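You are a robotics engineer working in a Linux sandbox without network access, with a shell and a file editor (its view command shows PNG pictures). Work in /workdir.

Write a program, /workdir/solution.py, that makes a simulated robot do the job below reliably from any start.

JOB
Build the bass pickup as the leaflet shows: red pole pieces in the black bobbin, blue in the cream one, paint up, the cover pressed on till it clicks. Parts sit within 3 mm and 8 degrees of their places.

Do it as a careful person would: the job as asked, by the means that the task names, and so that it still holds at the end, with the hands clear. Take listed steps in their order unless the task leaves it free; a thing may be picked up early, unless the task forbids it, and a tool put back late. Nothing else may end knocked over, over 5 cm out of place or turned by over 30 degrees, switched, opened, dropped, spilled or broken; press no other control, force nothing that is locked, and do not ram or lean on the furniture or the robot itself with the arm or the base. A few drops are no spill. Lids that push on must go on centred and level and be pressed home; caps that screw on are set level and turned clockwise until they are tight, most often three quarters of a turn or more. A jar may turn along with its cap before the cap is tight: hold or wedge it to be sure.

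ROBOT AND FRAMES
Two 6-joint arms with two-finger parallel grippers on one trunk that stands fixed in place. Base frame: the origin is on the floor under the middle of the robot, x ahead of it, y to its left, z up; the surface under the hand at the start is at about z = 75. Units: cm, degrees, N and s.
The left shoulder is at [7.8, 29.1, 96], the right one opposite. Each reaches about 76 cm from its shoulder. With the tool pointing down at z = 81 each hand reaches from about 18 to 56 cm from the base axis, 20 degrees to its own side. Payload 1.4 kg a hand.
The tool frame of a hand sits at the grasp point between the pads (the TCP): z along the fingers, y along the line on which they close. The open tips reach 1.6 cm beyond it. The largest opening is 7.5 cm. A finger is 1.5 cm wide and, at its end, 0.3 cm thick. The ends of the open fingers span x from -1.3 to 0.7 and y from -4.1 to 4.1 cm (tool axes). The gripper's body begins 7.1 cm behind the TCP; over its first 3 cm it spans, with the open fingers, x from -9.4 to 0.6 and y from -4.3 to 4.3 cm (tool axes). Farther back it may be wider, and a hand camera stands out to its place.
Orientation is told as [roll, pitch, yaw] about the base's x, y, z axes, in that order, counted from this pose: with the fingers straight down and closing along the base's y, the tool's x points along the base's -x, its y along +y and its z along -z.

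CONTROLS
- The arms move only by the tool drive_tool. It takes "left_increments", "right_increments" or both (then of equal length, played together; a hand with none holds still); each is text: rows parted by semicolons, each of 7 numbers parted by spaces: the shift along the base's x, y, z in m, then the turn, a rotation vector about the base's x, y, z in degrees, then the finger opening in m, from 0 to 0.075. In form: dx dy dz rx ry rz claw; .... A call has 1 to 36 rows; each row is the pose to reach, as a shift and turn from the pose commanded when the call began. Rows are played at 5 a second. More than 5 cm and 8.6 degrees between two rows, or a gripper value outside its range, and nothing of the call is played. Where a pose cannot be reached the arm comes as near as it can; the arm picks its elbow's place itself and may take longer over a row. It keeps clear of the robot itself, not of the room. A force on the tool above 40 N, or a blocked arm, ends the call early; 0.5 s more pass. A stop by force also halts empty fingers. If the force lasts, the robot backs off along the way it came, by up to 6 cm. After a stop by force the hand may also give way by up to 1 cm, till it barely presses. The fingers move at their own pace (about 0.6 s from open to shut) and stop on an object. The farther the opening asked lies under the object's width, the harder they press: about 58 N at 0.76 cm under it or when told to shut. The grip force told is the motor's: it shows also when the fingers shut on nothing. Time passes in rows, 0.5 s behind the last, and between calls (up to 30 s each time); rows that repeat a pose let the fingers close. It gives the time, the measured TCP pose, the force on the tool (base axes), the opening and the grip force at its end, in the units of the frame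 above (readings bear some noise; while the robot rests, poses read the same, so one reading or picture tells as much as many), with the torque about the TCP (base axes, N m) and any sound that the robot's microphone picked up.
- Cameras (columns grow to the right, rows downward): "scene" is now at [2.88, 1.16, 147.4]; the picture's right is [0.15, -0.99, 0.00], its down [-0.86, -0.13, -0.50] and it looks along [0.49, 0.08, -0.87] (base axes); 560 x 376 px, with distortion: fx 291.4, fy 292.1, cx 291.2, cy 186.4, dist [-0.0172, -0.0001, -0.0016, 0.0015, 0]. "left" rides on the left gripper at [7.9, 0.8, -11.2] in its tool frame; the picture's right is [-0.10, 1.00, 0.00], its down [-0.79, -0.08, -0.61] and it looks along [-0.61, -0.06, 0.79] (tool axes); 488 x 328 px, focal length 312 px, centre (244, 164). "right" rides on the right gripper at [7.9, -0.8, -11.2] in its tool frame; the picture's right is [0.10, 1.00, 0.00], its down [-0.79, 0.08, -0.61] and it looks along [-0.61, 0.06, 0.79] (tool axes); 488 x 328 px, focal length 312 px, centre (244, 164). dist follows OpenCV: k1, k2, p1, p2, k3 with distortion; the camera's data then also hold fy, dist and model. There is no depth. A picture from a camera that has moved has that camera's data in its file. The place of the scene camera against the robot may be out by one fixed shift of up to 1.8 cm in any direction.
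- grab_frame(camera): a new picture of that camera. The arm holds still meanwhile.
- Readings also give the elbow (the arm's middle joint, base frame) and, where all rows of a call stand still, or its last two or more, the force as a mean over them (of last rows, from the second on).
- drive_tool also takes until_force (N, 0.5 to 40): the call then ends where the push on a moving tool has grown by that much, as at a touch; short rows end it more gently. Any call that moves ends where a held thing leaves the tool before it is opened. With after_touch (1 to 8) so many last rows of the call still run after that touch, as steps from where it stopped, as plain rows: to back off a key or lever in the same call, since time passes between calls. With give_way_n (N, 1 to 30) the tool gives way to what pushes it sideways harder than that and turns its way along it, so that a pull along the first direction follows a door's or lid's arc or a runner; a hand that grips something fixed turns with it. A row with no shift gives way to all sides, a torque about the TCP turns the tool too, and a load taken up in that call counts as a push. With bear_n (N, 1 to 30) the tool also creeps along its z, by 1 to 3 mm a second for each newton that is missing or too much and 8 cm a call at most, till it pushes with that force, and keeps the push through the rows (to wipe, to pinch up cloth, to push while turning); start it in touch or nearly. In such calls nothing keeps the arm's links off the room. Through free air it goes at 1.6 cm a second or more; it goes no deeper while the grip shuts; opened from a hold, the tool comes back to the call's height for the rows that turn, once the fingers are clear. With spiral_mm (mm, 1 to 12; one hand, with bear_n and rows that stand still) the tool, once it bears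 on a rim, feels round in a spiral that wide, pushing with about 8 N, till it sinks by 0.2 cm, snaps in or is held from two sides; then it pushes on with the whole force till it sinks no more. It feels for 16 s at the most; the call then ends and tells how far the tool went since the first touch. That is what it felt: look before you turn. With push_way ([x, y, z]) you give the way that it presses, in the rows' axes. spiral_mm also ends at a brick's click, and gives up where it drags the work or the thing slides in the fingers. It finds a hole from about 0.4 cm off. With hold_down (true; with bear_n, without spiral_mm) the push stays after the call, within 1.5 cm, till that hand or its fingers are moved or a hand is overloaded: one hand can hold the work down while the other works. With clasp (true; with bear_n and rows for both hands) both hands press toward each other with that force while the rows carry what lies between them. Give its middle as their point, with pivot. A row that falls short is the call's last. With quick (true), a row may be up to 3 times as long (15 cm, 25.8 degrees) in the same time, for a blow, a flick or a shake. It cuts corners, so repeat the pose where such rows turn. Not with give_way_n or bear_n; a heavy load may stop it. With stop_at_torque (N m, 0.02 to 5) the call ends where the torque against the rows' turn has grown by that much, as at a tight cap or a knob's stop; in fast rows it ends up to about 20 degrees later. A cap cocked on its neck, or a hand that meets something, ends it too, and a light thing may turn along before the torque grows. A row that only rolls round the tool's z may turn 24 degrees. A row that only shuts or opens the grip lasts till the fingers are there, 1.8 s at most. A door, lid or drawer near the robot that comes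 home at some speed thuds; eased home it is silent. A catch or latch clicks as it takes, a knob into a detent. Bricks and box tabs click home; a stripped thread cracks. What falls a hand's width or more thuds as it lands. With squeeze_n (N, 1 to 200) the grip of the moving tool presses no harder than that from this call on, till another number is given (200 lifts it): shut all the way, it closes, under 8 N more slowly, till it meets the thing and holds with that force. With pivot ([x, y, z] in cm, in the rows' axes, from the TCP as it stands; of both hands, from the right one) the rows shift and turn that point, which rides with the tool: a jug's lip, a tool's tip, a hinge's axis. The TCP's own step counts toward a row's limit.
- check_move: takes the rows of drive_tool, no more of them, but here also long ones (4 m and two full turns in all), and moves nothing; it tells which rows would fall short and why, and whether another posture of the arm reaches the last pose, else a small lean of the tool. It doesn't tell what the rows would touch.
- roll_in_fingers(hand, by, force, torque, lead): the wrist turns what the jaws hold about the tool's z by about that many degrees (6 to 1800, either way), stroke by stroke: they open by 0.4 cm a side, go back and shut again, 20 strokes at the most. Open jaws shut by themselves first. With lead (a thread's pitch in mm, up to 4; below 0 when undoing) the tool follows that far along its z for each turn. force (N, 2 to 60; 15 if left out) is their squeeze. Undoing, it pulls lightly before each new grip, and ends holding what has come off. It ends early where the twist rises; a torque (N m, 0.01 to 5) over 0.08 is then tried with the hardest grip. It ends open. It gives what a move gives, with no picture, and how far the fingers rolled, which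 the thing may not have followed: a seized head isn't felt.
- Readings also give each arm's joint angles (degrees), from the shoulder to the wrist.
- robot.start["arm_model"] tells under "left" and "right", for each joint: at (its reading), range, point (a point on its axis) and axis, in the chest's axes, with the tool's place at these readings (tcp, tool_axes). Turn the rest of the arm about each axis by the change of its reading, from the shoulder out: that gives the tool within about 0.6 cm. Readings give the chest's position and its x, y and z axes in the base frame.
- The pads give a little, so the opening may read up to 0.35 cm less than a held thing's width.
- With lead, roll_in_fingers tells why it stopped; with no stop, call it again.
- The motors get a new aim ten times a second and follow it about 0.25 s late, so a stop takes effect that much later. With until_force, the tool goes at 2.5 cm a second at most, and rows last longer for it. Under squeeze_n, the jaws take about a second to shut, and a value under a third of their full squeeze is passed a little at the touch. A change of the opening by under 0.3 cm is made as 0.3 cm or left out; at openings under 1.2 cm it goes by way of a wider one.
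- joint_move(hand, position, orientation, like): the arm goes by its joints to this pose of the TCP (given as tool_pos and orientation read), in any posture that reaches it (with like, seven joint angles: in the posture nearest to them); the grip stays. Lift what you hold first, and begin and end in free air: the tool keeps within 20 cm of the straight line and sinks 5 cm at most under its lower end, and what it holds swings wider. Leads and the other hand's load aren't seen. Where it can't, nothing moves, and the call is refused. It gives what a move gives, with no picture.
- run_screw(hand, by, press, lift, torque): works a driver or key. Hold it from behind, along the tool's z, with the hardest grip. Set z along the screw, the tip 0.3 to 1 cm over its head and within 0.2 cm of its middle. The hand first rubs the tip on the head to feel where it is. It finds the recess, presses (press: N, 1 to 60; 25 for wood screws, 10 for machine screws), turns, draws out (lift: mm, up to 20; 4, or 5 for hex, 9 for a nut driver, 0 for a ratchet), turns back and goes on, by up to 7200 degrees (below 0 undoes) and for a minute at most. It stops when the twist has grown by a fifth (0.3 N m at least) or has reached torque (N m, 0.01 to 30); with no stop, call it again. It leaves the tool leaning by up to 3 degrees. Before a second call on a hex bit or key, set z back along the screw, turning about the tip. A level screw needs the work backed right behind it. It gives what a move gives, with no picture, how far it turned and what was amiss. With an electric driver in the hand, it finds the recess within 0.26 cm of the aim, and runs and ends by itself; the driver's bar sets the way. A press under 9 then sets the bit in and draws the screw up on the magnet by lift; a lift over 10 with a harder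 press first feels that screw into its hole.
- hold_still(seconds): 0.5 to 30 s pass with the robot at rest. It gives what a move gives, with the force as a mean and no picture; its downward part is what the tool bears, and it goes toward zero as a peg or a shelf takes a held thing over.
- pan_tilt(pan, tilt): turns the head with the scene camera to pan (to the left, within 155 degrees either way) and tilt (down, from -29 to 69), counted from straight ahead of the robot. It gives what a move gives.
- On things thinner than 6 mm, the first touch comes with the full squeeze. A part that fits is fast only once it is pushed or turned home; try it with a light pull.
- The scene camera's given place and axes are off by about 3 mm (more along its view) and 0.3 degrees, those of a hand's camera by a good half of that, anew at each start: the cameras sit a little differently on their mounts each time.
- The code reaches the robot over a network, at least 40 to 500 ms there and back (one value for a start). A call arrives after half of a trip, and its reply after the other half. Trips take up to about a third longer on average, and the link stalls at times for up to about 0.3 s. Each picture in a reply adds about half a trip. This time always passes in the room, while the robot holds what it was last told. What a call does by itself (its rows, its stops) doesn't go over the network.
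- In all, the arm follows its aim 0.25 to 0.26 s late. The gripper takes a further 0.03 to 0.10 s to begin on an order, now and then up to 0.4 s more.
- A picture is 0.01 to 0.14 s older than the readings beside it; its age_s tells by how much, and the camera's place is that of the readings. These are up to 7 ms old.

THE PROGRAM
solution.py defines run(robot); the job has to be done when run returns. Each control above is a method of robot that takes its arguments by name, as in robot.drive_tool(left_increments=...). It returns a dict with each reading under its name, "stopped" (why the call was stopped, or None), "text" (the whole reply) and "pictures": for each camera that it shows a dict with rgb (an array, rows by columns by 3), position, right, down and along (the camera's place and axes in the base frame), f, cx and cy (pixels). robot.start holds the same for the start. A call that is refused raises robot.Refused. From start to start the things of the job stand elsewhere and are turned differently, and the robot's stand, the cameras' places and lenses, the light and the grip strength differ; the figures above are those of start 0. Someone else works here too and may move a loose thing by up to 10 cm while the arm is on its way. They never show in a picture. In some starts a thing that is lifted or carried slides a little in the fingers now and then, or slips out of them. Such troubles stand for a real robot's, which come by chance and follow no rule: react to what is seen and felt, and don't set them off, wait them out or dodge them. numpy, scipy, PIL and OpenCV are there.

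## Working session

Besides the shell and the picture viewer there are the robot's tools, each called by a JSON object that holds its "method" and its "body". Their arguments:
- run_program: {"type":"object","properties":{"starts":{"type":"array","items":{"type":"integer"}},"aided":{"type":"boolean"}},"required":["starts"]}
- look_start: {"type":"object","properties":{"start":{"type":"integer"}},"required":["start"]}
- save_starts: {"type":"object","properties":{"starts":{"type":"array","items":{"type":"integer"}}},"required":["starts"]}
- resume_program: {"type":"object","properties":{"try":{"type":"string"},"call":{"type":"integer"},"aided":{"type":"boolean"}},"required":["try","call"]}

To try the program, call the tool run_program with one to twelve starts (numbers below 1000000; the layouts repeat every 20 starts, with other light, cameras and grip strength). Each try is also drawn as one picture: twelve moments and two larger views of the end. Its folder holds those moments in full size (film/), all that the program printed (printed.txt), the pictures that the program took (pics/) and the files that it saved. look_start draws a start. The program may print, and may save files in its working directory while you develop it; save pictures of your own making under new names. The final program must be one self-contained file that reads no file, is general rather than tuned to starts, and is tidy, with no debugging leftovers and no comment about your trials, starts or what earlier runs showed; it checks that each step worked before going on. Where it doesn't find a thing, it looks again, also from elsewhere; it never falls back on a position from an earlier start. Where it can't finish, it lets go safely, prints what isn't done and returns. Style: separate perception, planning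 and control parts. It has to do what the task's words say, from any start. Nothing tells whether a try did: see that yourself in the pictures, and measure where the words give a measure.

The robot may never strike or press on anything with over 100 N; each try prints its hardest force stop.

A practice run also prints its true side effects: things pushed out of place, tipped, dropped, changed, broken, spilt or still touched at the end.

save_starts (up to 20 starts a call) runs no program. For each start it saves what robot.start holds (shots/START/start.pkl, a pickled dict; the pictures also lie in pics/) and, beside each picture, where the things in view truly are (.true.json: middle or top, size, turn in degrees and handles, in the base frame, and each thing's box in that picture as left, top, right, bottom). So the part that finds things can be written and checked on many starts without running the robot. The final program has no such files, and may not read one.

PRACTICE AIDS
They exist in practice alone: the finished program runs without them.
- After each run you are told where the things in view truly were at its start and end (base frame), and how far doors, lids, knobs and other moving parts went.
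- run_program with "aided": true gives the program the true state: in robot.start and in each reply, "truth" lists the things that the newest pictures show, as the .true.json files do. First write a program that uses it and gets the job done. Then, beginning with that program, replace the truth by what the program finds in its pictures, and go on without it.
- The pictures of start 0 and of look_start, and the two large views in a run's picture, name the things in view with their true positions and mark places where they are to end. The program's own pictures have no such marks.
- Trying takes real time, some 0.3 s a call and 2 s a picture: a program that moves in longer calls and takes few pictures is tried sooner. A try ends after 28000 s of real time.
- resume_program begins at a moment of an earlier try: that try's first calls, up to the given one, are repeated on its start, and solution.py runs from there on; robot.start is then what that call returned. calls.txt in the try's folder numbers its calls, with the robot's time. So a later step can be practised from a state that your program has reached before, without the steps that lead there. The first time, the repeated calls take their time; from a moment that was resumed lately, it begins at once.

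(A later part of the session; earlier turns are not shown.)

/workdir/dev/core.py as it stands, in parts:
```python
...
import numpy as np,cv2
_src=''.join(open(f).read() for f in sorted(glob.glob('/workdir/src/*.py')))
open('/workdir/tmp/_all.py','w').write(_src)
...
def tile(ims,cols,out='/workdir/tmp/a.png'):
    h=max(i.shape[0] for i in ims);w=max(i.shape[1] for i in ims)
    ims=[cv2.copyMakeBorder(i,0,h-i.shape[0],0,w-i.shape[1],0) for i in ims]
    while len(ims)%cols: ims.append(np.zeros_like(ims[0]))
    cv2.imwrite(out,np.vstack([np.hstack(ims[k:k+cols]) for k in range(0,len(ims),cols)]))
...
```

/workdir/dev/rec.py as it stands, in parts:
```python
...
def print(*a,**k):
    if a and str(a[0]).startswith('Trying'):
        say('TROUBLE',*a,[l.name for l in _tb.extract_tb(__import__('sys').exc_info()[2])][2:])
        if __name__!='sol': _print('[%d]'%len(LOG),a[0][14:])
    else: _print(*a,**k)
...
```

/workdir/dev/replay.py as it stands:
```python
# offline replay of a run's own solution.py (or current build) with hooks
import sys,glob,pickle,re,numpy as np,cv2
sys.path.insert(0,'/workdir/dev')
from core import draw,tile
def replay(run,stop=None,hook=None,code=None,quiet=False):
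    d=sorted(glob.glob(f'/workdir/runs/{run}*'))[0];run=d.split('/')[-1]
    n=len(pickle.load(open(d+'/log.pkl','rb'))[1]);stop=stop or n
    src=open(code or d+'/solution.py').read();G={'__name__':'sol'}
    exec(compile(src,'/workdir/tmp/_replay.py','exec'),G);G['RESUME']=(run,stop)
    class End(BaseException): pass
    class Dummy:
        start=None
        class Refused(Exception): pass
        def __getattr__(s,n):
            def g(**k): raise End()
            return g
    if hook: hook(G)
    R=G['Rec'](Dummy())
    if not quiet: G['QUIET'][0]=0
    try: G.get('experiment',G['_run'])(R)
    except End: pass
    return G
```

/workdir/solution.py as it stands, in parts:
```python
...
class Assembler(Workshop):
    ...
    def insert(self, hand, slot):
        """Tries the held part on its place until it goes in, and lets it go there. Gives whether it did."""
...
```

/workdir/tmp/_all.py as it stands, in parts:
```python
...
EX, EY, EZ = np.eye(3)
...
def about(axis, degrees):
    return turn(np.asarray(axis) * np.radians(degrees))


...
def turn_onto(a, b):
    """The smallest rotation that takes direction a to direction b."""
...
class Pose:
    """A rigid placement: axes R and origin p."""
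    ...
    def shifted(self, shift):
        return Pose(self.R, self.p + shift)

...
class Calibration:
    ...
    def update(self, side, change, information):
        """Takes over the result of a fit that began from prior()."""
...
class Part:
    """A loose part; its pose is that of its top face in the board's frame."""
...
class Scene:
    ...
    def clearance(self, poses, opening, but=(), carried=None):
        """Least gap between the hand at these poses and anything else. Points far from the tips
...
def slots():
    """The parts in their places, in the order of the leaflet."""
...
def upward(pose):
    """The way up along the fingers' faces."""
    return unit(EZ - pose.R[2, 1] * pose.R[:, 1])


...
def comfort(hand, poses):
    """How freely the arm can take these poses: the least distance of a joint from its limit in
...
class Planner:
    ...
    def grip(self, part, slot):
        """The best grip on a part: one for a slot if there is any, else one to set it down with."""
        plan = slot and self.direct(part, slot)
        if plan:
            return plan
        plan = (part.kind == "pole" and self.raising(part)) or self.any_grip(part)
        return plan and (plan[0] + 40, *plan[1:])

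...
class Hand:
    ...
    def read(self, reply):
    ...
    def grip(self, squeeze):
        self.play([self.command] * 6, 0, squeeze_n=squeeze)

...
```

{"method": "run_program", "body": {"starts": [1001,1002,1004,1007,1009,1010,1011,1014,1015,1016,1018,1020]}}

```text
start 1001: the program ran to its end; ended at 1078 s after 486 calls; force stops 0; side effects: none; picture: runs/039_start1001/film.png
truly, at the start (base frame, cm): wound bobbin middle [44.4, 26.4, 76.3], turned -98.0 degrees; pole piece middle [51.2, 26.3, 76.1], turned -39.0 degrees; pole piece middle [53.8, 21.5, 77.0], turned 98.0 degrees; pole piece middle [40.3, 17.2, 77.0], turned 171.0 degrees; pole piece middle [59.1, 2.5, 77.0], turned 28.0 degrees; wound bobbin middle [50.0, 14.5, 76.6], turned -90.0 degrees; pole piece middle [38.8, -9.5, 77.0], turned -16.0 degrees; pole piece middle [37.6, -3.8, 75.5], turned 87.0 degrees; pole piece middle [43.5, -31.9, 76.1], turned 131.0 degrees; pole piece middle [60.8, -11.5, 75.5], turned 88.0 degrees; pickup cover middle [53.2, -18.5, 77.0], turned -90.0 degrees; pickup baseplate middle [49.2, -2.0, 76.9], turned -90.0 degrees; pickup work board middle [49.2, -2.0, 75.9], turned -90.0 degrees
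truly, at the end (base frame, cm): wound bobbin middle [50.4, -2.0, 76.8], turned -90.0 degrees; pole piece middle [50.3, -4.8, 77.3], turned -72.0 degrees; pole piece middle [50.3, -3.0, 77.3], turned 71.0 degrees; pole piece middle [50.4, -1.1, 77.3], turned 158.0 degrees; pole piece middle [50.4, 0.9, 77.3], turned -7.0 degrees; wound bobbin middle [48.0, -2.0, 76.8], turned -90.0 degrees; pole piece middle [48.0, -1.1, 77.3], turned 17.0 degrees; pole piece middle [48.0, 0.8, 77.3], turned 170.0 degrees; pole piece middle [48.0, -3.0, 77.3], turned 135.0 degrees; pickup cover middle [49.2, -2.0, 77.3], turned -89.0 degrees
truly, parts that move: adding machine total key slides from 0 (shut) to 3 (open) mm: -0 at the start, -0 to -0 on the way, -0 at the end; adding machine zero key slides from 0 (shut) to 3 (open) mm: -0 at the start, -0 to -0 on the way, -0 at the end; adding machine one key slides from 0 (shut) to 3 (open) mm: -0 at the start, -0 to -0 on the way, -0 at the end
Trying again: the left hand was stopped: stopped in row 5 (left hand): the held thing left the tool; the commanded pose is now the measured one.
The pickup is built.

start 1002: the program ran to its end; ended at 808 s after 387 calls; force stops 0; side effects: none; picture: runs/039_start1002/film.png
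truly, at the start (base frame, cm): wound bobbin middle [51.0, 26.4, 76.3], turned -109.0 degrees; pole piece middle [33.9, 35.4, 76.1], turned -56.0 degrees; pole piece middle [29.9, 28.2, 77.0], turned 33.0 degrees; pole piece middle [27.8, 30.6, 76.1], turned 81.0 degrees; pole piece middle [46.0, 13.1, 77.0], turned -21.0 degrees; wound bobbin middle [39.7, 33.0, 76.6], turned -101.0 degrees; pole piece middle [49.3, -15.6, 77.0], turned 41.0 degrees; pole piece middle [36.6, -16.2, 77.0], turned 101.0 degrees; pole piece middle [27.6, -11.4, 75.5], turned 82.0 degrees; pole piece middle [33.8, -20.9, 76.1], turned 81.0 degrees; pickup cover middle [43.2, -8.5, 77.0], turned -90.0 degrees; pickup baseplate middle [39.2, 8.0, 76.9], turned -90.0 degrees; pickup work board middle [39.2, 8.0, 75.9], turned -90.0 degrees; paper roll middle [57.5, 25.5, 77.8], turned 180.0 degrees; pickup leaflet middle [60.4, -1.3, 88.1], turned -91.0 degrees; wad of receipts middle [43.0, -72.0, 75.4], turned -76.0 degrees
truly, at the end (base frame, cm): wound bobbin middle [40.4, 8.0, 76.8], turned 90.0 degrees; pole piece middle [40.4, 7.0, 77.3], turned 170.0 degrees; pole piece middle [40.4, 5.1, 77.3], turned -43.0 degrees; pole piece middle [40.4, 8.9, 77.3], turned -12.0 degrees; pole piece middle [40.4, 10.8, 77.3], turned -25.0 degrees; wound bobbin middle [38.0, 8.0, 76.8], turned 90.0 degrees; pole piece middle [38.0, 9.0, 77.3], turned 103.0 degrees; pole piece middle [37.9, 7.0, 77.3], turned 141.0 degrees; pole piece middle [37.9, 5.1, 77.3], turned -109.0 degrees; pole piece middle [38.0, 10.9, 77.3], turned 114.0 degrees; pickup cover middle [39.2, 8.0, 77.3], turned -89.0 degrees; wad of receipts middle [43.0, -72.0, 75.4], turned -76.0 degrees; tax form middle [33.5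, -77.0, 75.6], its own corners [[17.1, -71.0, 73.5], [23.6, -91.6, 75.1], [50.1, -83.0, 75.8], [43.4, -62.4, 75.8]], 100% lying open; staple strip middle [58.0, 34.0, 75.5], turned -90.0 degrees
truly, parts that move: adding machine plus key slides from 0 (shut) to 3 (open) mm: -0 at the start, -0 to -0 on the way, -0 at the end
The pickup is built.

start 1004: the program ran to its end; ended at 763 s after 396 calls; force stops 0; side effects: none; picture: runs/039_start1004/film.png
truly, at the start (base frame, cm): wound bobbin middle [46.3, 14.5, 76.6], turned 171.0 degrees; pole piece middle [42.5, 21.5, 76.1], turned 79.0 degrees; pole piece middle [31.3, 7.9, 77.0], turned 125.0 degrees; pole piece middle [29.2, 17.1, 77.0], turned 166.0 degrees; pole piece middle [47.6, -3.4, 77.0], turned -46.0 degrees; wound bobbin middle [34.1, 22.0, 76.2], turned -93.0 degrees; pole piece middle [27.7, -12.0, 76.1], turned 135.0 degrees; pole piece middle [34.6, -32.8, 77.0], turned 120.0 degrees; pole piece middle [45.7, -6.6, 77.0], turned 176.0 degrees; pole piece middle [37.3, -31.0, 77.0], turned 95.0 degrees; pickup cover middle [43.2, -23.5, 77.0], turned -90.0 degrees; pickup baseplate middle [39.2, -7.0, 76.9], turned -90.0 degrees; pickup work board middle [39.2, -7.0, 75.9], turned -90.0 degrees; pickup leaflet middle [59.8, -18.7, 88.1], turned -89.0 degrees; paper roll middle [57.5, 10.5, 77.8], turned 180.0 degrees; staple strip middle [58.0, 19.0, 75.5], turned -90.0 degrees
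truly, at the end (base frame, cm): wound bobbin middle [40.4, -6.9, 76.8], turned 90.0 degrees; pole piece middle [40.4, -9.8, 77.3], turned 44.0 degrees; pole piece middle [40.4, -4.1, 77.3], turned 92.0 degrees; pole piece middle [40.4, -6.0, 77.3], turned 134.0 degrees; pole piece middle [40.4, -7.9, 77.3], turned -123.0 degrees; wound bobbin middle [38.0, -7.0, 76.8], turned -90.0 degrees; pole piece middle [38.1, -9.9, 77.3], turned 174.0 degrees; pole piece middle [38.0, -7.9, 77.3], turned -165.0 degrees; pickup cover middle [39.2, -7.0, 77.3], turned -90.0 degrees
truly, parts that move: adding machine total key slides from 0 (shut) to 3 (open) mm: -0 at the start, -0 to -0 on the way, -0 at the end; adding machine zero key slides from 0 (shut) to 3 (open) mm: -0 at the start, -0 to -0 on the way, -0 at the end
The pickup is built.

start 1007: the program ran to its end; ended at 647 s after 309 calls; force stops 0; side effects: none; picture: runs/039_start1007/film.png
truly, at the start (base frame, cm): wound bobbin middle [33.6, 38.0, 75.6], turned 178.0 degrees; pole piece middle [52.1, 20.7, 76.1], turned -102.0 degrees; pole piece middle [38.3, 29.7, 76.1], turned -113.0 degrees; pole piece middle [52.7, 24.0, 76.1], turned -131.0 degrees; wound bobbin middle [43.6, 25.2, 76.6], turned -68.0 degrees; pole piece middle [34.8, -22.4, 77.0], turned 125.0 degrees; pickup cover middle [43.2, -13.5, 77.0], turned -90.0 degrees; pickup baseplate middle [39.2, 3.0, 76.9], turned -90.0 degrees; pickup work board middle [39.2, 3.0, 75.9], turned -90.0 degrees; pickup leaflet middle [60.7, -6.4, 88.1], turned -93.0 degrees; label cassette middle [62.0, 52.0, 77.4], turned -90.0 degrees; paper roll middle [57.5, 20.5, 77.8], turned 180.0 degrees; staple strip middle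 [58.0, 29.0, 75.5], turned -90.0 degrees
truly, at the end (base frame, cm): wound bobbin middle [40.3, 3.0, 76.8], turned 90.0 degrees; pole piece middle [40.3, 5.9, 77.3], turned -126.0 degrees; pole piece middle [40.4, 0.1, 77.3], turned -79.0 degrees; pole piece middle [40.4, 3.9, 77.3], turned 140.0 degrees; pole piece middle [40.4, 2.0, 77.3], turned -35.0 degrees; wound bobbin middle [38.0, 3.0, 76.8], turned -90.0 degrees; pole piece middle [38.0, 5.8, 77.3], turned 160.0 degrees; pole piece middle [38.0, 2.0, 77.3], turned 131.0 degrees; pole piece middle [38.0, 3.9, 77.3], turned 146.0 degrees; pole piece middle [38.0, 0.1, 77.3], turned 32.0 degrees; pickup cover middle [39.2, 3.0, 77.3], turned -90.0 degrees
truly, parts that move: heavy stapler lever turns from 0 (shut) to 32 (open) degrees: -0 at the start, -0 to -0 on the way, -0 at the end; hole punch chad tray slides from 0 (shut) to 120 (open) mm: 0 at the start, 0 to 0 on the way, 0 at the end
The pickup is built.

start 1009: the program ran to its end; ended at 844 s after 424 calls; force stops 0; side effects: none; picture: runs/039_start1009/film.png
truly, at the start (base frame, cm): wound bobbin middle [35.8, 13.3, 76.6], turned -129.0 degrees; pole piece middle [25.3, 22.2, 77.0], turned -101.0 degrees; pole piece middle [45.9, 19.6, 76.1], turned 129.0 degrees; pole piece middle [26.2, 26.5, 76.1], turned 167.0 degrees; pole piece middle [24.5, 6.0, 77.0], turned -141.0 degrees; wound bobbin middle [33.0, 25.1, 76.4], turned 106.0 degrees; pole piece middle [22.1, -2.2, 76.1], turned -177.0 degrees; pole piece middle [39.5, -27.8, 77.0], turned -24.0 degrees; pole piece middle [22.3, -13.5, 75.5], turned -91.0 degrees; pole piece middle [30.3, -31.8, 76.1], turned -1.0 degrees; pickup cover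 middle [38.2, -18.5, 77.0], turned -90.0 degrees; pickup baseplate middle [34.2, -2.0, 76.9], turned -90.0 degrees; pickup work board middle [34.2, -2.0, 75.9], turned -90.0 degrees; pickup leaflet middle [54.9, -12.7, 88.1], turned -88.0 degrees; paper roll middle [52.5, 15.5, 77.8], turned 180.0 degrees; staple strip middle [53.0, 24.0, 75.5], turned -90.0 degrees
truly, at the end (base frame, cm): wound bobbin middle [35.4, -2.0, 76.8], turned 91.0 degrees; pole piece middle [35.5, -3.0, 77.3], turned -155.0 degrees; pole piece middle [35.4, -1.1, 77.3], turned 51.0 degrees; pole piece middle [35.5, -4.9, 77.3], turned 65.0 degrees; wound bobbin middle [33.0, -2.1, 76.8], turned 90.0 degrees; pole piece middle [33.0, -3.0, 77.3], turned -87.0 degrees; pole piece middle [33.0, 0.7, 77.3], turned 49.0 degrees; pole piece middle [33.0, -4.9, 77.3], turned -28.0 degrees; pole piece middle [33.0, -1.2, 77.3], turned 80.0 degrees; pickup cover middle [34.2, -2.0, 77.3], turned -90.0 degrees; letter middle [56.8, -50.0, 75.2], turned -178.0 degrees; letter middle [56.8, -50.0, 75.1], turned 180.0 degrees
truly, parts that move: adding machine total key slides from 0 (shut) to 3 (open) mm: -0 at the start, -0 to -0 on the way, -0 at the end; adding machine zero key slides from 0 (shut) to 3 (open) mm: -0 at the start, -0 to -0 on the way, -0 at the end
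Trying again: the right hand doesn't get to the blue pole.
The pickup is built.

start 1010: the program ran to its end; ended at 766 s after 375 calls; force stops 0; side effects: none; picture: runs/039_start1010/film.png
truly, at the start (base frame, cm): wound bobbin middle [50.4, 19.5, 76.6], turned -90.0 degrees; pole piece middle [36.3, 17.5, 77.0], turned 175.0 degrees; pole piece middle [49.3, 28.8, 77.0], turned -75.0 degrees; pole piece middle [47.4, 18.2, 77.0], turned -148.0 degrees; pole piece middle [51.5, 6.5, 77.0], turned 56.0 degrees; wound bobbin middle [43.5, 26.9, 76.6], turned -115.0 degrees; pole piece middle [32.5, -20.6, 76.1], turned 45.0 degrees; pole piece middle [50.6, 2.9, 77.0], turned 107.0 degrees; pole piece middle [39.5, -28.4, 76.1], turned -104.0 degrees; pole piece middle [48.2, -22.9, 77.0], turned 30.0 degrees; pickup cover middle [48.2, -13.5, 77.0], turned -90.0 degrees; tax form middle [38.5, -82.0, 75.6], its own corners [[22.1, -76.0, 73.5], [28.6, -96.6, 75.1], [55.1, -88.0, 75.8], [48.4, -67.4, 75.8]], 100% lying open; wad of receipts middle [48.0, -77.0, 75.4], turned -76.0 degrees
truly, at the end (base frame, cm): wound bobbin middle [45.4, 3.0, 76.8], turned -90.0 degrees; pole piece middle [45.4, 3.9, 77.3], turned 101.0 degrees; pole piece middle [45.4, 0.1, 77.3], turned -122.0 degrees; pole piece middle [45.4, 2.0, 77.3], turned 117.0 degrees; pole piece middle [45.4, 5.9, 77.3], turned 17.0 degrees; wound bobbin middle [43.0, 3.0, 76.8], turned 90.0 degrees; pole piece middle [43.0, 2.0, 77.3], turned 97.0 degrees; pole piece middle [42.9, 0.2, 77.3], turned 69.0 degrees; pole piece middle [43.0, 5.8, 77.3], turned -63.0 degrees; pole piece middle [42.9, 3.9, 77.3], turned 63.0 degrees; pickup cover middle [44.2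, 3.0, 77.3], turned -90.0 degrees
Trying again: the right hand was stopped: stopped in row 1 (right hand): the held thing left the tool; the commanded pose is now the measured one.
The pickup is built.

start 1011: the program ran to its end; ended at 992 s after 430 calls; force stops 0; side effects: none; picture: runs/039_start1011/film.png
truly, at the start (base frame, cm): wound bobbin middle [35.5, 23.4, 76.6], turned -15.0 degrees; pole piece middle [31.8, 32.3, 76.1], turned -90.0 degrees; pole piece middle [36.7, 27.7, 77.0], turned -170.0 degrees; pole piece middle [23.2, 12.5, 76.1], turned 98.0 degrees; wound bobbin middle [45.7, 19.5, 76.2], turned -94.0 degrees; pole piece middle [24.1, -6.3, 77.0], turned -75.0 degrees; pole piece middle [44.6, -19.1, 77.0], turned 69.0 degrees; pole piece middle [22.8, -18.5, 76.1], turned -167.0 degrees; pole piece middle [22.6, -14.7, 75.5], turned 90.0 degrees; pickup cover middle [31.4, -27.0, 76.6], turned -27.0 degrees; pickup baseplate middle [34.2, 3.0, 76.9], turned -90.0 degrees; pickup work board middle [34.2, 3.0, 75.9], turned -90.0 degrees; pickup leaflet middle [56.0, -8.7, 88.1], turned -90.0 degrees; paper roll middle [52.5, 20.5, 77.8], turned 180.0 degrees; adding machine zero key middle [67.9, -20.1, 78.1], slid to -0.0 (shut 0.0, open 0.3); adding machine total key middle [67.9, -22.9, 78.1], slid to -0.0 (shut 0.0, open 0.3)
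truly, at the end (base frame, cm): wound bobbin middle [35.4, 3.0, 76.8], turned -90.0 degrees; pole piece middle [35.4, 2.1, 77.3], turned -168.0 degrees; pole piece middle [35.4, 0.2, 77.3], turned 102.0 degrees; pole piece middle [35.4, 3.9, 77.3], turned 178.0 degrees; pole piece middle [35.4, 5.8, 77.3], turned 57.0 degrees; wound bobbin middle [33.0, 3.0, 76.8], turned 90.0 degrees; pole piece middle [33.0, 3.9, 77.3], turned -31.0 degrees; pole piece middle [32.9, 5.8, 77.3], turned 122.0 degrees; pole piece middle [33.0, 2.0, 77.3], turned -121.0 degrees; pole piece middle [33.0, 0.1, 77.3], turned -51.0 degrees; pickup cover middle [34.2, 3.0, 77.3], turned 90.0 degrees; staple strip middle [53.0, 29.0, 75.5], turned -90.0 degrees; letter middle [56.8, -45.0, 75.2], turned -178.0 degrees; letter middle [56.8, -45.0, 75.1], turned 180.0 degrees; label cassette middle [57.0, 52.0, 77.4], turned -90.0 degrees; paper roll middle [52.5, 20.5, 77.8], turned 180.0 degrees
truly, parts that move: adding machine zero key slides from 0 (shut) to 3 (open) mm: -0 at the start, -0 to -0 on the way, -0 at the end; adding machine total key slides from 0 (shut) to 3 (open) mm: -0 at the start, -0 to -0 on the way, -0 at the end
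The pickup is built.

start 1014: the program ran to its end; ended at 815 s after 403 calls; force stops 0; side effects: none; picture: runs/039_start1014/film.png
truly, at the start (base frame, cm): wound bobbin middle [42.8, 15.2, 76.6], turned -13.0 degrees; pole piece middle [25.8, 12.6, 77.0], turned -144.0 degrees; pole piece middle [28.3, 27.0, 76.1], turned 100.0 degrees; pole piece middle [41.0, 22.7, 77.0], turned -158.0 degrees; pole piece middle [25.1, -0.7, 77.0], turned 117.0 degrees; wound bobbin middle [35.0, 14.5, 76.6], turned -90.0 degrees; pole piece middle [31.9, -29.2, 75.5], turned 176.0 degrees; pole piece middle [23.9, -17.9, 77.0], turned -85.0 degrees; pole piece middle [22.5, -26.3, 75.5], turned -90.0 degrees; pole piece middle [31.3, -32.5, 76.1], turned 55.0 degrees; pickup cover middle [38.2, -18.5, 77.0], turned -90.0 degrees; pickup baseplate middle [34.2, -2.0, 76.9], turned -90.0 degrees; pickup work board middle [34.2, -2.0, 75.9], turned -90.0 degrees; pickup leaflet middle [55.7, -11.4, 88.1], turned -90.0 degrees; paper roll middle [52.5, 15.5, 77.8], turned 180.0 degrees; staple strip middle [53.0, 24.0, 75.5], turned -90.0 degrees
truly, at the end (base frame, cm): wound bobbin middle [35.5, -2.0, 76.8], turned -90.0 degrees; pole piece middle [35.5, -1.0, 77.3], turned -179.0 degrees; pole piece middle [35.5, -4.8, 77.3], turned -4.0 degrees; pole piece middle [35.4, -2.9, 77.3], turned 105.0 degrees; pole piece middle [35.4, 0.9, 77.3], turned 100.0 degrees; wound bobbin middle [33.0, -2.0, 76.8], turned -90.0 degrees; pole piece middle [33.0, -1.0, 77.3], turned -57.0 degrees; pole piece middle [33.0, -4.8, 77.3], turned 129.0 degrees; pickup cover middle [34.2, -2.0, 77.3], turned -90.0 degrees; label cassette middle [57.0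, 47.0, 77.4], turned -90.0 degrees; staple strip middle [53.0, 24.0, 75.5], turned -90.0 degrees; pencil middle [59.0, 39.7, 75.3], turned -90.0 degrees; pencil middle [59.0, 37.3, 75.3], turned -90.0 degrees; pencil middle [59.0, 34.9, 75.3], turned -90.0 degrees; letter middle [56.8, -50.0, 75.2], turned -178.0 degrees; letter middle [56.8, -50.0, 75.1], turned 180.0 degrees
truly, parts that move: adding machine total key slides from 0 (shut) to 3 (open) mm: -0 at the start, -0 to -0 on the way, -0 at the end; adding machine zero key slides from 0 (shut) to 3 (open) mm: -0 at the start, -0 to -0 on the way, -0 at the end; adding machine one key slides from 0 (shut) to 3 (open) mm: -0 at the start, -0 to -0 on the way, -0 at the end
The pickup is built.

start 1015: the program ran to its end; ended at 1396 s after 525 calls; force stops 0; side effects: none; picture: runs/039_start1015/film.png
truly, at the start (base frame, cm): wound bobbin middle [61.5, 22.0, 76.7], turned -160.0 degrees; pole piece middle [54.8, 20.3, 77.0], turned -27.0 degrees; pole piece middle [56.9, 13.6, 77.0], turned -124.0 degrees; pole piece middle [56.1, 9.7, 77.0], turned 117.0 degrees; wound bobbin middle [47.5, 21.9, 76.6], turned 155.0 degrees; pole piece middle [60.8, -4.1, 75.5], turned -90.0 degrees; pole piece middle [42.6, -29.2, 75.5], turned 179.0 degrees; pole piece middle [37.4, -13.7, 76.1], turned 132.0 degrees; pole piece middle [37.5, -19.9, 75.5], turned 90.0 degrees; pickup cover middle [51.1, -29.8, 76.8], turned 34.0 degrees; pickup baseplate middle [49.2, -2.0, 76.9], turned -90.0 degrees; pickup work board middle [49.2, -2.0, 75.9], turned -90.0 degrees; pickup leaflet middle [70.0, -11.0, 88.1], turned -90.0 degrees
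truly, at the end (base frame, cm): wound bobbin middle [50.4, -2.0, 76.8], turned 90.0 degrees; pole piece middle [50.4, -2.9, 77.3], turned -53.0 degrees; pole piece middle [50.4, -4.8, 77.3], turned 79.0 degrees; wound bobbin middle [48.0, -2.0, 76.8], turned 90.0 degrees; pole piece middle [48.0, -4.9, 77.3], turned -84.0 degrees; pole piece middle [48.0, -1.1, 77.3], turned -42.0 degrees; pole piece middle [48.0, 0.8, 77.3], turned 141.0 degrees; pole piece middle [48.0, -3.0, 77.3], turned -88.0 degrees; pickup cover middle [49.2, -2.0, 77.3], turned 90.0 degrees
truly, parts that move: adding machine plus key slides from 0 (shut) to 3 (open) mm: -0 at the start, -0 to -0 on the way, -0 at the end; adding machine minus key slides from 0 (shut) to 3 (open) mm: -0 at the start, -0 to -0 on the way, -0 at the end; hole punch chad tray slides from 0 (shut) to 120 (open) mm: 0 at the start, 0 to 0 on the way, 0 at the end
Trying again: the blue pole can't be gripped.
Trying again: the blue pole can't be gripped.
The pickup is built.

start 1016: the program ran to its end; ended at 623 s after 317 calls; force stops 0; side effects: none; picture: runs/039_start1016/film.png
truly, at the start (base frame, cm): wound bobbin middle [55.4, 19.5, 76.6], turned -90.0 degrees; pole piece middle [43.9, 28.8, 77.0], turned 44.0 degrees; pole piece middle [47.1, 34.0, 76.1], turned 56.0 degrees; pole piece middle [40.5, 21.0, 77.0], turned 172.0 degrees; pole piece middle [42.6, 9.9, 77.0], turned 28.0 degrees; wound bobbin middle [52.7, 28.6, 76.6], turned 156.0 degrees; pole piece middle [44.9, -21.5, 77.0], turned -92.0 degrees; pole piece middle [57.6, -20.6, 77.0], turned -54.0 degrees; pole piece middle [37.4, -7.0, 76.1], turned 63.0 degrees; pole piece middle [60.4, -14.2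, 76.1], turned -179.0 degrees; pickup cover middle [53.2, -13.5, 77.0], turned -90.0 degrees
truly, at the end (base frame, cm): wound bobbin middle [50.3, 3.0, 76.8], turned -90.0 degrees; pole piece middle [50.3, 0.1, 77.3], turned 11.0 degrees; pole piece middle [50.3, 2.0, 77.3], turned 22.0 degrees; pole piece middle [50.4, 3.9, 77.3], turned 157.0 degrees; pole piece middle [50.3, 5.8, 77.3], turned 43.0 degrees; wound bobbin middle [48.0, 3.0, 76.8], turned 90.0 degrees; pole piece middle [48.0, 3.9, 77.3], turned -50.0 degrees; pole piece middle [48.0, 5.8, 77.3], turned -30.0 degrees; pole piece middle [48.0, 2.0, 77.3], turned 79.0 degrees; pole piece middle [48.1, 0.1, 77.3], turned -145.0 degrees; pickup cover middle [49.2, 3.0, 77.3], turned -90.0 degrees
truly, parts that move: adding machine plus key slides from 0 (shut) to 3 (open) mm: -0 at the start, -0 to -0 on the way, -0 at the end
The pickup is built.

start 1018: the program ran to its end; ended at 569 s after 308 calls; force stops 0; side effects: none; picture: runs/039_start1018/film.png
truly, at the start (base frame, cm): wound bobbin middle [40.5, 10.8, 76.6], turned 11.0 degrees; pole piece middle [53.1, 7.0, 76.1], turned 108.0 degrees; pole piece middle [51.8, 14.9, 76.1], turned -92.0 degrees; pole piece middle [27.7, 17.6, 76.1], turned -135.0 degrees; pole piece middle [38.1, 2.6, 77.0], turned -4.0 degrees; wound bobbin middle [39.8, 19.5, 76.4], turned -166.0 degrees; pole piece middle [27.5, -33.1, 76.1], turned 155.0 degrees; pole piece middle [27.1, -29.3, 76.1], turned 39.0 degrees; pole piece middle [27.3, -23.3, 76.1], turned 26.0 degrees; pole piece middle [29.9, -34.6, 76.1], turned -12.0 degrees; pickup cover middle [43.2, -23.5, 77.0], turned -90.0 degrees; pickup baseplate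 middle [39.2, -7.0, 76.9], turned -90.0 degrees; pickup work board middle [39.2, -7.0, 75.9], turned -90.0 degrees; pickup leaflet middle [59.4, -15.0, 88.1], turned -90.0 degrees; label cassette middle [62.0, 42.0, 77.4], turned -90.0 degrees; parcel middle [59.2, 62.0, 78.5], turned -90.0 degrees
truly, at the end (base frame, cm): wound bobbin middle [40.3, -7.0, 76.8], turned -90.0 degrees; pole piece middle [40.3, -4.2, 77.3], turned 74.0 degrees; pole piece middle [40.3, -9.8, 77.3], turned -124.0 degrees; pole piece middle [40.3, -6.1, 77.3], turned -166.0 degrees; pole piece middle [40.4, -8.0, 77.3], turned -3.0 degrees; wound bobbin middle [37.9, -7.0, 76.8], turned 90.0 degrees; pole piece middle [38.0, -6.0, 77.3], turned -160.0 degrees; pole piece middle [37.9, -4.1, 77.3], turned 102.0 degrees; pole piece middle [37.9, -7.9, 77.3], turned 100.0 degrees; pole piece middle [37.9, -9.8, 77.3], turned 107.0 degrees; pickup cover middle [39.2, -7.0, 77.3], turned -90.0 degrees; label cassette middle [62.0, 42.0, 77.4], turned -90.0 degrees; pickup baseplate middle [39.2, -7.0, 76.9], turned -90.0 degrees
truly, parts that move: adding machine plus key slides from 0 (shut) to 3 (open) mm: -0 at the start, -0 to -0 on the way, -0 at the end; adding machine seven key slides from 0 (shut) to 3 (open) mm: -0 at the start, -0 to -0 on the way, -0 at the end
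The pickup is built.

start 1020: the program ran to its end; ended at 715 s after 338 calls; force stops 0; side effects: none; picture: runs/039_start1020/film.png
truly, at the start (base frame, cm): wound bobbin middle [29.4, 22.7, 76.6], turned -90.0 degrees; pole piece middle [41.4, 26.6, 76.1], turned -142.0 degrees; pole piece middle [24.2, 14.9, 77.0], turned -175.0 degrees; wound bobbin middle [23.1, 37.5, 76.2], turned 108.0 degrees; pole piece middle [31.6, -19.3, 76.1], turned -46.0 degrees; pole piece middle [23.4, 9.0, 77.0], turned 75.0 degrees; pickup cover middle [33.2, -8.5, 77.0], turned -90.0 degrees; pickup baseplate middle [29.2, 8.0, 76.9], turned -90.0 degrees; pickup work board middle [29.2, 8.0, 75.9], turned -90.0 degrees; pickup leaflet middle [49.6, -0.4, 88.1], turned -92.0 degrees; paper roll middle [47.5, 25.5, 77.8], turned 180.0 degrees; staple strip middle [48.0, 34.0, 75.5], turned -90.0 degrees
truly, at the end (base frame, cm): wound bobbin middle [30.4, 8.0, 76.8], turned -90.0 degrees; pole piece middle [30.4, 10.9, 77.3], turned 39.0 degrees; pole piece middle [30.4, 5.1, 77.3], turned 23.0 degrees; pole piece middle [30.4, 7.0, 77.3], turned 59.0 degrees; pole piece middle [30.4, 9.0, 77.3], turned 153.0 degrees; wound bobbin middle [28.0, 8.0, 76.8], turned 90.0 degrees; pole piece middle [28.0, 10.9, 77.3], turned -21.0 degrees; pole piece middle [28.0, 7.1, 77.3], turned 49.0 degrees; pole piece middle [28.0, 5.2, 77.3], turned 21.0 degrees; pole piece middle [28.0, 9.0, 77.3], turned -41.0 degrees; pickup cover middle [29.2, 8.0, 77.3], turned -90.0 degrees; staple strip middle [48.0, 34.0, 75.5], turned -90.0 degrees; paper roll middle [47.5, 25.5, 77.8], turned 180.0 degrees; letter middle [51.8, -40.0, 75.2], turned -178.0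 degrees; letter middle [51.8, -40.0, 75.1], turned 180.0 degrees; label cassette middle [52.0, 57.0, 77.4], turned -90.0 degrees
truly, parts that move: adding machine plus key slides from 0 (shut) to 3 (open) mm: -0 at the start, -0 to -0 on the way, -0 at the end; adding machine total key slides from 0 (shut) to 3 (open) mm: -0 at the start, -0 to -0 on the way, -0 at the end
The pickup is built.
```

```bash
cd /workdir; sha1sum solution.py; ls runs/039_start1001; ls runs/039_start1001/pics | tail -5; cat > tmp/endf.py <<'E'
import sys,glob,cv2,numpy as np; sys.path.insert(0,'/workdir/dev')
from core import tile
ims=[]
for d in sorted(glob.glob(f"/workdir/runs/{sys.argv[1]}*")):
    f=sorted(glob.glob(d+'/pics/*.png'))[-2]
    im=cv2.imread(f)[::-1,::-1][170:,110:378].copy()
    im=(255*(im/255.)**.7).astype(np.uint8);cv2.putText(im,d.split('_')[-1],(3,14),0,0.5,(0,255,255),1);ims.append(im)
tile(ims,4)
E
python3 tmp/endf.py 039; for d in runs/039*; do echo $d $(ls $d/pics | grep -c png) $(grep -ci "snap" $d/calls.txt); done
```

```text
618813d83b5f1abbe532b4e23af1b471e4c658ad  solution.py
calls.txt
film
film.png
pics
printed.txt
solution.py
532_right.png
534_right.json
534_right.png
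536_right.json
536_right.png
runs/039_start1001 215 0
runs/039_start1002 168 0
runs/039_start1004 175 0
runs/039_start1007 133 0
runs/039_start1009 186 0
runs/039_start1010 162 0
runs/039_start1011 186 0
runs/039_start1014 177 0
runs/039_start1015 233 0
runs/039_start1016 138 0
runs/039_start1018 133 0
runs/039_start1020 146 0
```

View /workdir/tmp/a.png

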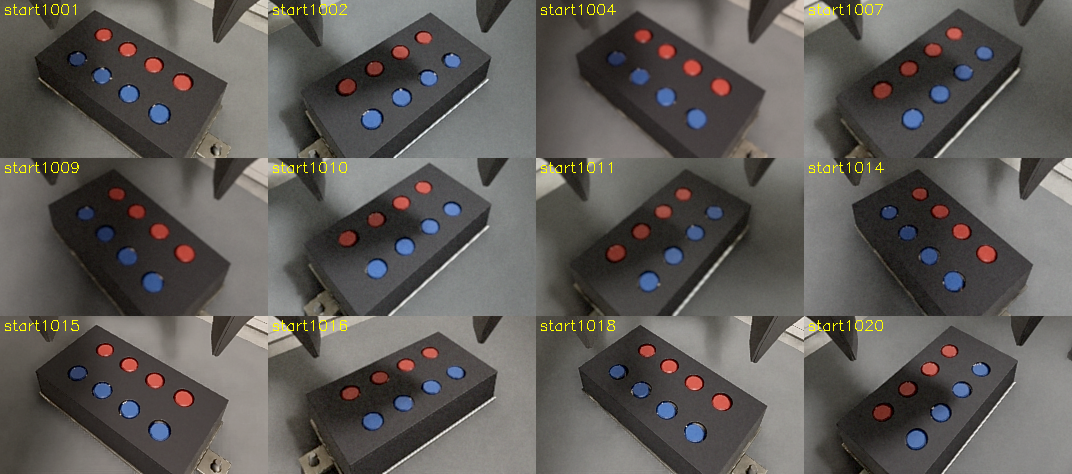

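```bash
cd /workdir; grep -h "PLAN blue pole \[ *11\.\|inspected blue pole \[ *11\.\|can't be gripped" runs/0[23]*_start*5/say.txt runs/03*_start*1/say.txt -H | grep -v "028_\|02[0-4]" | cut -c6-150; cat tmp/gp.py
```

```text
026_start35/say.txt:[197] inspected blue pole [11.64 -2.31 -0.53] [-0.02 -0.24 -0.  ] 90 [ 1.    0.03 -0.  ] 0.79
026_start35/say.txt:[197] PLAN blue pole [11.64 -2.31 -0.53] right 67.59 yaw 2 pitch -37 roll 0 2.3
026_start35/say.txt:[208] inspected blue pole [11.65 -1.97 -0.53] [ 0.01  0.27 -0.04] 90 [ 1.   -0.04 -0.  ] 0.77
026_start35/say.txt:[310] PLAN blue pole [11.65 -1.97 -0.53] right 85.22 yaw -2 pitch -37 roll 0 2.3
026_start35/say.txt:[319] inspected blue pole [11.68 -2.13 -0.53] [ 0.04 -0.16 -0.  ] 90 [ 1.   -0.01  0.  ] 0.75
026_start35/say.txt:[319] PLAN blue pole [11.68 -2.13 -0.53] right 101.59 yaw -1 pitch -34 roll 0 2.3
026_start35/say.txt:[374] inspected blue pole [11.42 -2.48 -0.53] [-0.25 -0.32  0.  ] 90 [ 1.    0.02 -0.  ] 0.74
026_start35/say.txt:[374] PLAN blue pole [11.42 -2.48 -0.53] right 112.59 yaw 1 pitch -34 roll 0 2.3
026_start35/say.txt:[385] inspected blue pole [11.67 -2.06 -0.53] [ 0.13  0.22 -0.08] 90 [ 1.  -0.1 -0. ] 0.72
026_start35/say.txt:[385] PLAN blue pole [11.67 -2.06 -0.53] right 141.03 yaw -6 pitch -34 roll 0 2.3
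026_start35/say.txt:[396] inspected blue pole [11.67 -2.13 -0.53] [ 0.07  0.14 -0.05] 90 [ 1.   -0.02  0.  ] 0.81
026_start35/say.txt:[396] PLAN blue pole [11.67 -2.13 -0.53] right 146.55 yaw -1 pitch -34 roll 0 2.3
026_start35/say.txt:[451] inspected blue pole [11.64 -2.18 -0.53] [-0.02 -0.05  0.  ] 90 [ 1.   -0.02 -0.  ] 0.77
026_start35/say.txt:[451] PLAN blue pole [11.64 -2.18 -0.53] right 161.11 yaw -1 pitch -34 roll 0 2.3
026_start35/say.txt:[462] inspected blue pole [11.66 -2.15 -0.53] [-0.01  0.05 -0.01] 90 [ 1.   -0.02  0.  ] 0.78
026_start35/say.txt:[462] PLAN blue pole [11.66 -2.15 -0.53] right 176.57 yaw -1 pitch -34 roll 0 2.3
026_start35/say.txt:[473] inspected blue pole [11.66 -2.16 -0.53] [-0.    0.04 -0.02] 90 [ 1.   -0.01  0.  ] 0.8
026_start35/say.txt:[473] PLAN blue pole [11.66 -2.16 -0.53] right 191.13 yaw -1 pitch -34 roll 0 2.3
026_start35/say.txt:[528] inspected blue pole [11.64 -2.19 -0.53] [-0.01 -0.04  0.  ] 90 [ 1.   -0.02 -0.  ] 0.77
026_start35/say.txt:[528] PLAN blue pole [11.64 -2.19 -0.53] right 206.14 yaw -1 pitch -34 roll 0 2.3
027_start55/say.txt:[203] inspected blue pole [11.67 -2.06 -0.53] [ 0.    0.04 -0.  ] 90 [ 1.   -0.01  0.  ] 0.79
027_start55/say.txt:[249] PLAN blue pole [11.67 -2.06 -0.53] right 72.23 yaw 0 pitch -34 roll 0 2.3
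029_start75/say.txt:[253] inspected blue pole [11.32 -2.44 -0.53] [-0.35 -0.36 -0.  ] 90 [1.   0.02 0.  ] 0.75
029_start75/say.txt:[253] PLAN blue pole [11.32 -2.44 -0.53] right 67.84 yaw 1 pitch -37 roll 0 2.3
033_start135/say.txt:[255] inspected blue pole [11.62 -2.38 -0.53] [-0.04 -0.31 -0.  ] 90 [ 1.   -0.06 -0.  ] 0.76
033_start135/say.txt:[311] PLAN blue pole [11.62 -2.38 -0.53] right 83.7 yaw -3 pitch -34 roll 0 1.7
033_start135/say.txt:[321] inspected blue pole [11.68 -2.18 -0.53] [ 0.06  0.2  -0.  ] 90 [ 1. -0.  0.] 0.73
033_start135/say.txt:[321] PLAN blue pole [11.68 -2.18 -0.53] right 89.45 yaw 0 pitch -34 roll 0 2.3
033_start135/say.txt:[375] inspected blue pole [11.63 -2.34 -0.53] [-0.03 -0.15  0.  ] 90 [ 1.  0. -0.] 0.75
033_start135/say.txt:[375] PLAN blue pole [11.63 -2.34 -0.53] right 103.64 yaw 0 pitch -34 roll 0 2.3
033_start135/say.txt:[385] inspected blue pole [11.68 -2.17 -0.53] [ 0.05  0.17 -0.  ] 90 [1.   0.01 0.  ] 0.72
033_start135/say.txt:[385] PLAN blue pole [11.68 -2.17 -0.53] right 119.15 yaw 0 pitch -34 roll 0 2.3
033_start155/say.txt:[468] inspected blue pole [11.61 -2.45 -0.53] [-0.05 -0.28  0.  ] 90 [ 1.   -0.07 -0.  ] 0.77
033_start155/say.txt:[542] PLAN blue pole [11.61 -2.45 -0.53] right 85.4 yaw -4 pitch -34 roll 0 2.3
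034_start175/say.txt:[311] inspected blue pole [11.59 -2.41 -0.53] [-0.07 -0.34 -0.  ] 90 [ 1.  -0.1 -0. ] 0.79
034_start175/say.txt:[367] PLAN blue pole [11.59 -2.41 -0.53] right 89.77 yaw -6 pitch -34 roll 0 2.3
034_start195/say.txt:[257] inspected blue pole [11.61 -2.31 -0.53] [-0.04 -0.21  0.  ] 90 [ 1.   -0.04 -0.  ] 0.76
034_start195/say.txt:[257] PLAN blue pole [11.61 -2.31 -0.53] right 75.96 yaw -3 pitch -34 roll 0 2.3
037_start215/say.txt:[269] inspected blue pole [11.61 -2.43 -0.53] [-0.05 -0.36 -0.  ] 90 [ 0.99 -0.12 -0.  ] 0.76
037_start215/say.txt:[294] PLAN blue pole [11.61 -2.43 -0.53] right 87.86 yaw -7 pitch -34 roll 0 2.3
038_start215/say.txt:[251] inspected blue pole [11.63 -2.32 -0.53] [-0.03 -0.24 -0.  ] 90 [ 1. -0. -0.] 0.74
038_start215/say.txt:[251] PLAN blue pole [11.63 -2.32 -0.53] right 74.48 yaw 0 pitch -34 roll 0 2.3
032_start101/say.txt:[219] inspected blue pole [11.65 -9.52 -0.53] [-0.02 -0.03 -0.  ] 90 [ 1.   -0.04 -0.  ] 0.8
032_start101/say.txt:[219] PLAN blue pole [11.65 -9.52 -0.53] right 63.96 yaw -2 pitch -31 roll 0 2.3
032_start101/say.txt:[229] inspected blue pole [11.66 -9.42 -0.53] [0.01 0.11 0.  ] 90 [ 1.   -0.06 -0.  ] 0.8
032_start101/say.txt:[229] PLAN blue pole [11.66 -9.42 -0.53] right 78.97 yaw -4 pitch -31 roll 0 2.3
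034_start161/say.txt:[169] TROUBLE Trying again: the red pole can't be gripped. ['fetch']
034_start161/say.txt:[219] TROUBLE Trying again: the red pole can't be gripped. ['fetch']
034_start161/say.txt:[219] TROUBLE Trying again: the red pole can't be gripped. ['fetch']
034_start161/say.txt:[219] TROUBLE Trying again: the red pole can't be gripped. ['fetch']
034_start161/say.txt:[269] TROUBLE Trying again: the red pole can't be gripped. ['fetch']
034_start161/say.txt:[269] TROUBLE Trying again: the red pole can't be gripped. ['fetch']
034_start161/say.txt:[269] TROUBLE Trying again: the red pole can't be gripped. ['fetch']
034_start161/say.txt:[319] TROUBLE Trying again: the red pole can't be gripped. ['fetch']
036_start161/say.txt:[336] inspected blue pole [11.66 -9.57 -0.53] [-0.01 -0.04 -0.  ] 90 [ 0.99 -0.11 -0.  ] 0.8
036_start161/say.txt:[336] PLAN blue pole [11.66 -9.57 -0.53] right 61.83 yaw -6 pitch -31 roll 0 2.3
036_start161/say.txt:[346] inspected blue pole [11.65 -9.49 -0.53] [-0.    0.08  0.  ] 90 [ 1.   -0.04 -0.  ] 0.8
036_start161/say.txt:[346] PLAN blue pole [11.65 -9.49 -0.53] right 76.59 yaw -2 pitch -31 roll 0 2.3
037_start201/say.txt:[243] inspected blue pole [11.66 -9.54 -0.53] [ 0.   -0.04 -0.  ] 90 [ 1.   -0.05 -0.  ] 0.8
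037_start201/say.txt:[243] PLAN blue pole [11.66 -9.54 -0.53] right 61.57 yaw -3 pitch -31 roll 0 2.3
038_start201/say.txt:[231] inspected blue pole [11.65 -9.55 -0.53] [-0.01 -0.05 -0.  ] 90 [ 1.   -0.06  0.  ] 0.81
038_start201/say.txt:[231] PLAN blue pole [11.65 -9.55 -0.53] right 61.58 yaw -4 pitch -31 roll 0 2.3
import sys,time; sys.path.insert(0,'/workdir/dev')
import replay,numpy as np
J=[]
def hook(G):
    old=G['Job'].__init__
    def init(s,r): old(s,r);J.append(s)
    G['Job'].__init__=init
G=replay.replay(sys.argv[1],43,hook,code='solution.py',quiet=True);job=J[0];globals().update({k:v for k,v in G.items() if k[0]!='_'})
job.scene.parts[:]=[];slot=job.slots[2]
for y in (-20,-5,4.6,11):
  for x,hd in ((10.98,90),(11.5,90),(11.9,90),(12.58,90),(12.58,-90),(13.4,90),(12.2,50),(11.6,0),(11.6,180),(12.6,180)):
    ax=about(EZ,hd)@EX;p=Part('pole','red',Pose(turn_onto(EZ,ax),np.array([x,y,-.53])+ax*1.05));job.scene.parts[:]=[p]
    t=time.time();plan=job.planner.grip(p,slot)
    if plan:
        _,h,pose,op=plan;up=upward(pose);lowest=pose(hand_points(op))[:,2].min()
        lift=next((k for k in (1.2,1.6,2,2.5) if lowest+k*up[2]>p.top+.65 and job.scene.clearance([pose.shifted(up*k)],op)>.7),3.)
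        r=job.planner.route(h,pose.shifted(up*(lift+1)),op)
    print(y,x,hd,plan and (round(plan[0]),h.side[0],op,round(np.degrees(np.arcsin(pose.R[2,0]))),lift,bool(r)),end=' | ')
  print()
```

View /workdir/runs/039_start1015/film.png

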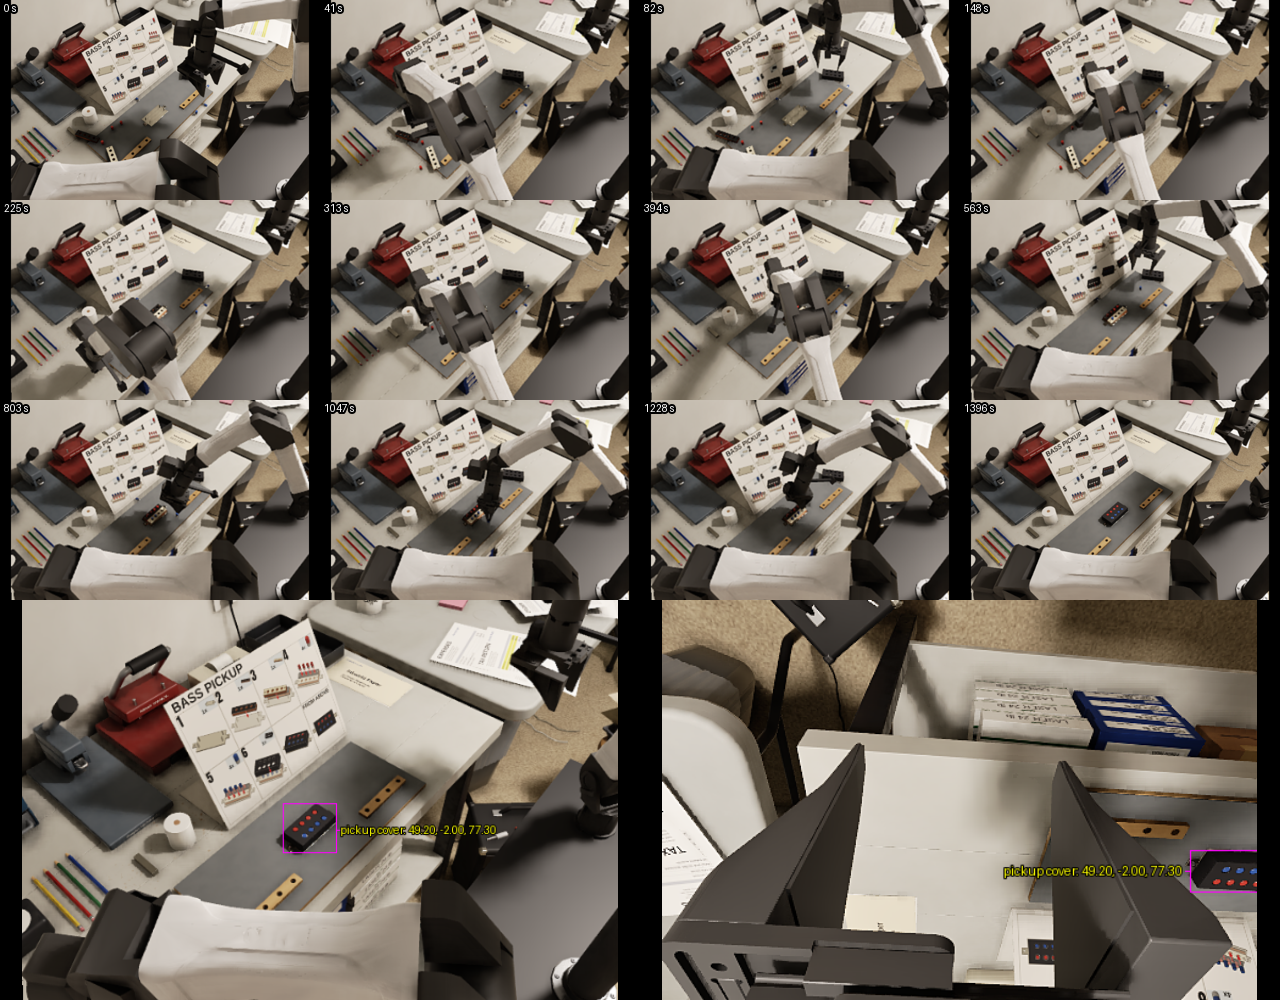

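```bash
cd /workdir; cat > tmp/gp2.py <<'E'
import sys,time; sys.path.insert(0,'/workdir/dev')
import replay,numpy as np,subprocess
J=[]
def hook(G):
    old=G['Job'].__init__
    def init(s,r): old(s,r);J.append(s)
    G['Job'].__init__=init
import glob
open('/workdir/tmp/devb.py','w').write(''.join(open(f).read() for f in sorted(glob.glob('/workdir/src/*.py'))+['/workdir/dev/rec.py']))
G=replay.replay(sys.argv[1],43,hook,code='/workdir/tmp/devb.py',quiet=True);job=J[0];globals().update({k:v for k,v in G.items() if k[0]!='_'})
job.scene.parts[:]=[];slot=job.slots[6]
for x,y in ((11.5,-2.4),(11.62,-2.4),(11.7,-2.1),(11.8,-2.1),(11.7,0),(11.7,2),(11.7,4)):
  print(x,y,end=': ')
  for hd in (-20,-12,-8,-4,0,6,12,20):
    ax=about(EZ,hd)@EX;p=Part('pole','blue',Pose(turn_onto(EZ,ax),np.array([x,y,-.53])+ax*1.05));job.scene.parts[:]=[p]
    t=time.time();plan=job.planner.grip(p,slot)
    if plan:
        _,h,pose,op=plan;up=upward(pose)
        gap=job.scene.clearance([pose.shifted(up*k) for k in (0,.7,1.5,3)],op,[p]);ease=comfort(h,[pose.shifted(up*k) for k in (0,1.5,3)])
        print(f'{hd}:{plan[0]:.0f}{h.side[0]} p{np.degrees(np.arcsin(pose.R[2,0])):.0f} g{gap:.2f} e{ease:.0f}',end=' | ')
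    else: print(f'{hd}:--',end=' | ')
  print(round(time.time()-t,1))
E
python3 tmp/gp2.py 038_start215; python3 tmp/gp2.py 037_start215 | head -3
```

```text
11.5 -2.4: -20:-- | -12:-- | -8:73r p-37 g0.07 e16 | -4:71r p-37 g0.07 e19 | 0:69r p-37 g0.08 e22 | 6:67r p-37 g0.07 e25 | 12:75r p-34 g0.06 e19 | 20:80r p-34 g0.05 e20 | 5.7
11.62 -2.4: -20:-- | -12:-- | -8:73r p-37 g0.07 e15 | -4:69r p-40 g0.08 e26 | 0:69r p-40 g0.08 e29 | 6:67r p-37 g0.08 e24 | 12:67r p-37 g0.07 e27 | 20:80r p-34 g0.06 e20 | 5.6
11.7 -2.1: -20:107r p-40 g0.06 e5 | -12:-- | -8:71r p-40 g0.08 e21 | -4:69r p-40 g0.08 e25 | 0:69r p-40 g0.08 e27 | 6:68r p-37 g0.08 e23 | 12:68r p-37 g0.05 e25 | 20:74r p-37 g0.05 e27 | 5.3
11.8 -2.1: -20:109r p-40 g0.10 e4 | -12:-- | -8:72r p-40 g0.07 e21 | -4:71r p-40 g0.04 e24 | 0:69r p-40 g0.08 e27 | 6:68r p-37 g0.08 e22 | 12:68r p-37 g0.05 e25 | 20:79r p-37 g0.06 e26 | 5.6
11.7 0: -20:88l p-40 g0.06 e15 | -12:84l p-40 g0.14 e11 | -8:-- | -4:85r p-37 g0.07 e9 | 0:72r p-40 g0.08 e20 | 6:79r p-37 g0.09 e15 | 12:72r p-37 g0.05 e18 | 20:77r p-37 g0.05 e21 | 5.7
11.7 2: -20:81l p-37 g0.05 e13 | -12:77l p-40 g0.14 e20 | -8:74l p-40 g0.08 e18 | -4:75l p-40 g0.08 e15 | 0:79l p-40 g0.08 e11 | 6:75r p-40 g0.08 e16 | 12:-- | 20:81r p-37 g0.05 e13 | 6.2
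11.7 4: -20:77l p-37 g0.05 e21 | -12:72l p-37 g0.05 e18 | -8:69l p-40 g0.08 e25 | -4:70l p-40 g0.08 e23 | 0:72l p-40 g0.08 e20 | 6:75l p-40 g0.08 e15 | 12:85r p-40 g0.14 e11 | 20:-- | 6.6
Still running in the background as job /tmp/bash_jobs.1000/4c574e56d11d (pid 12778).
```

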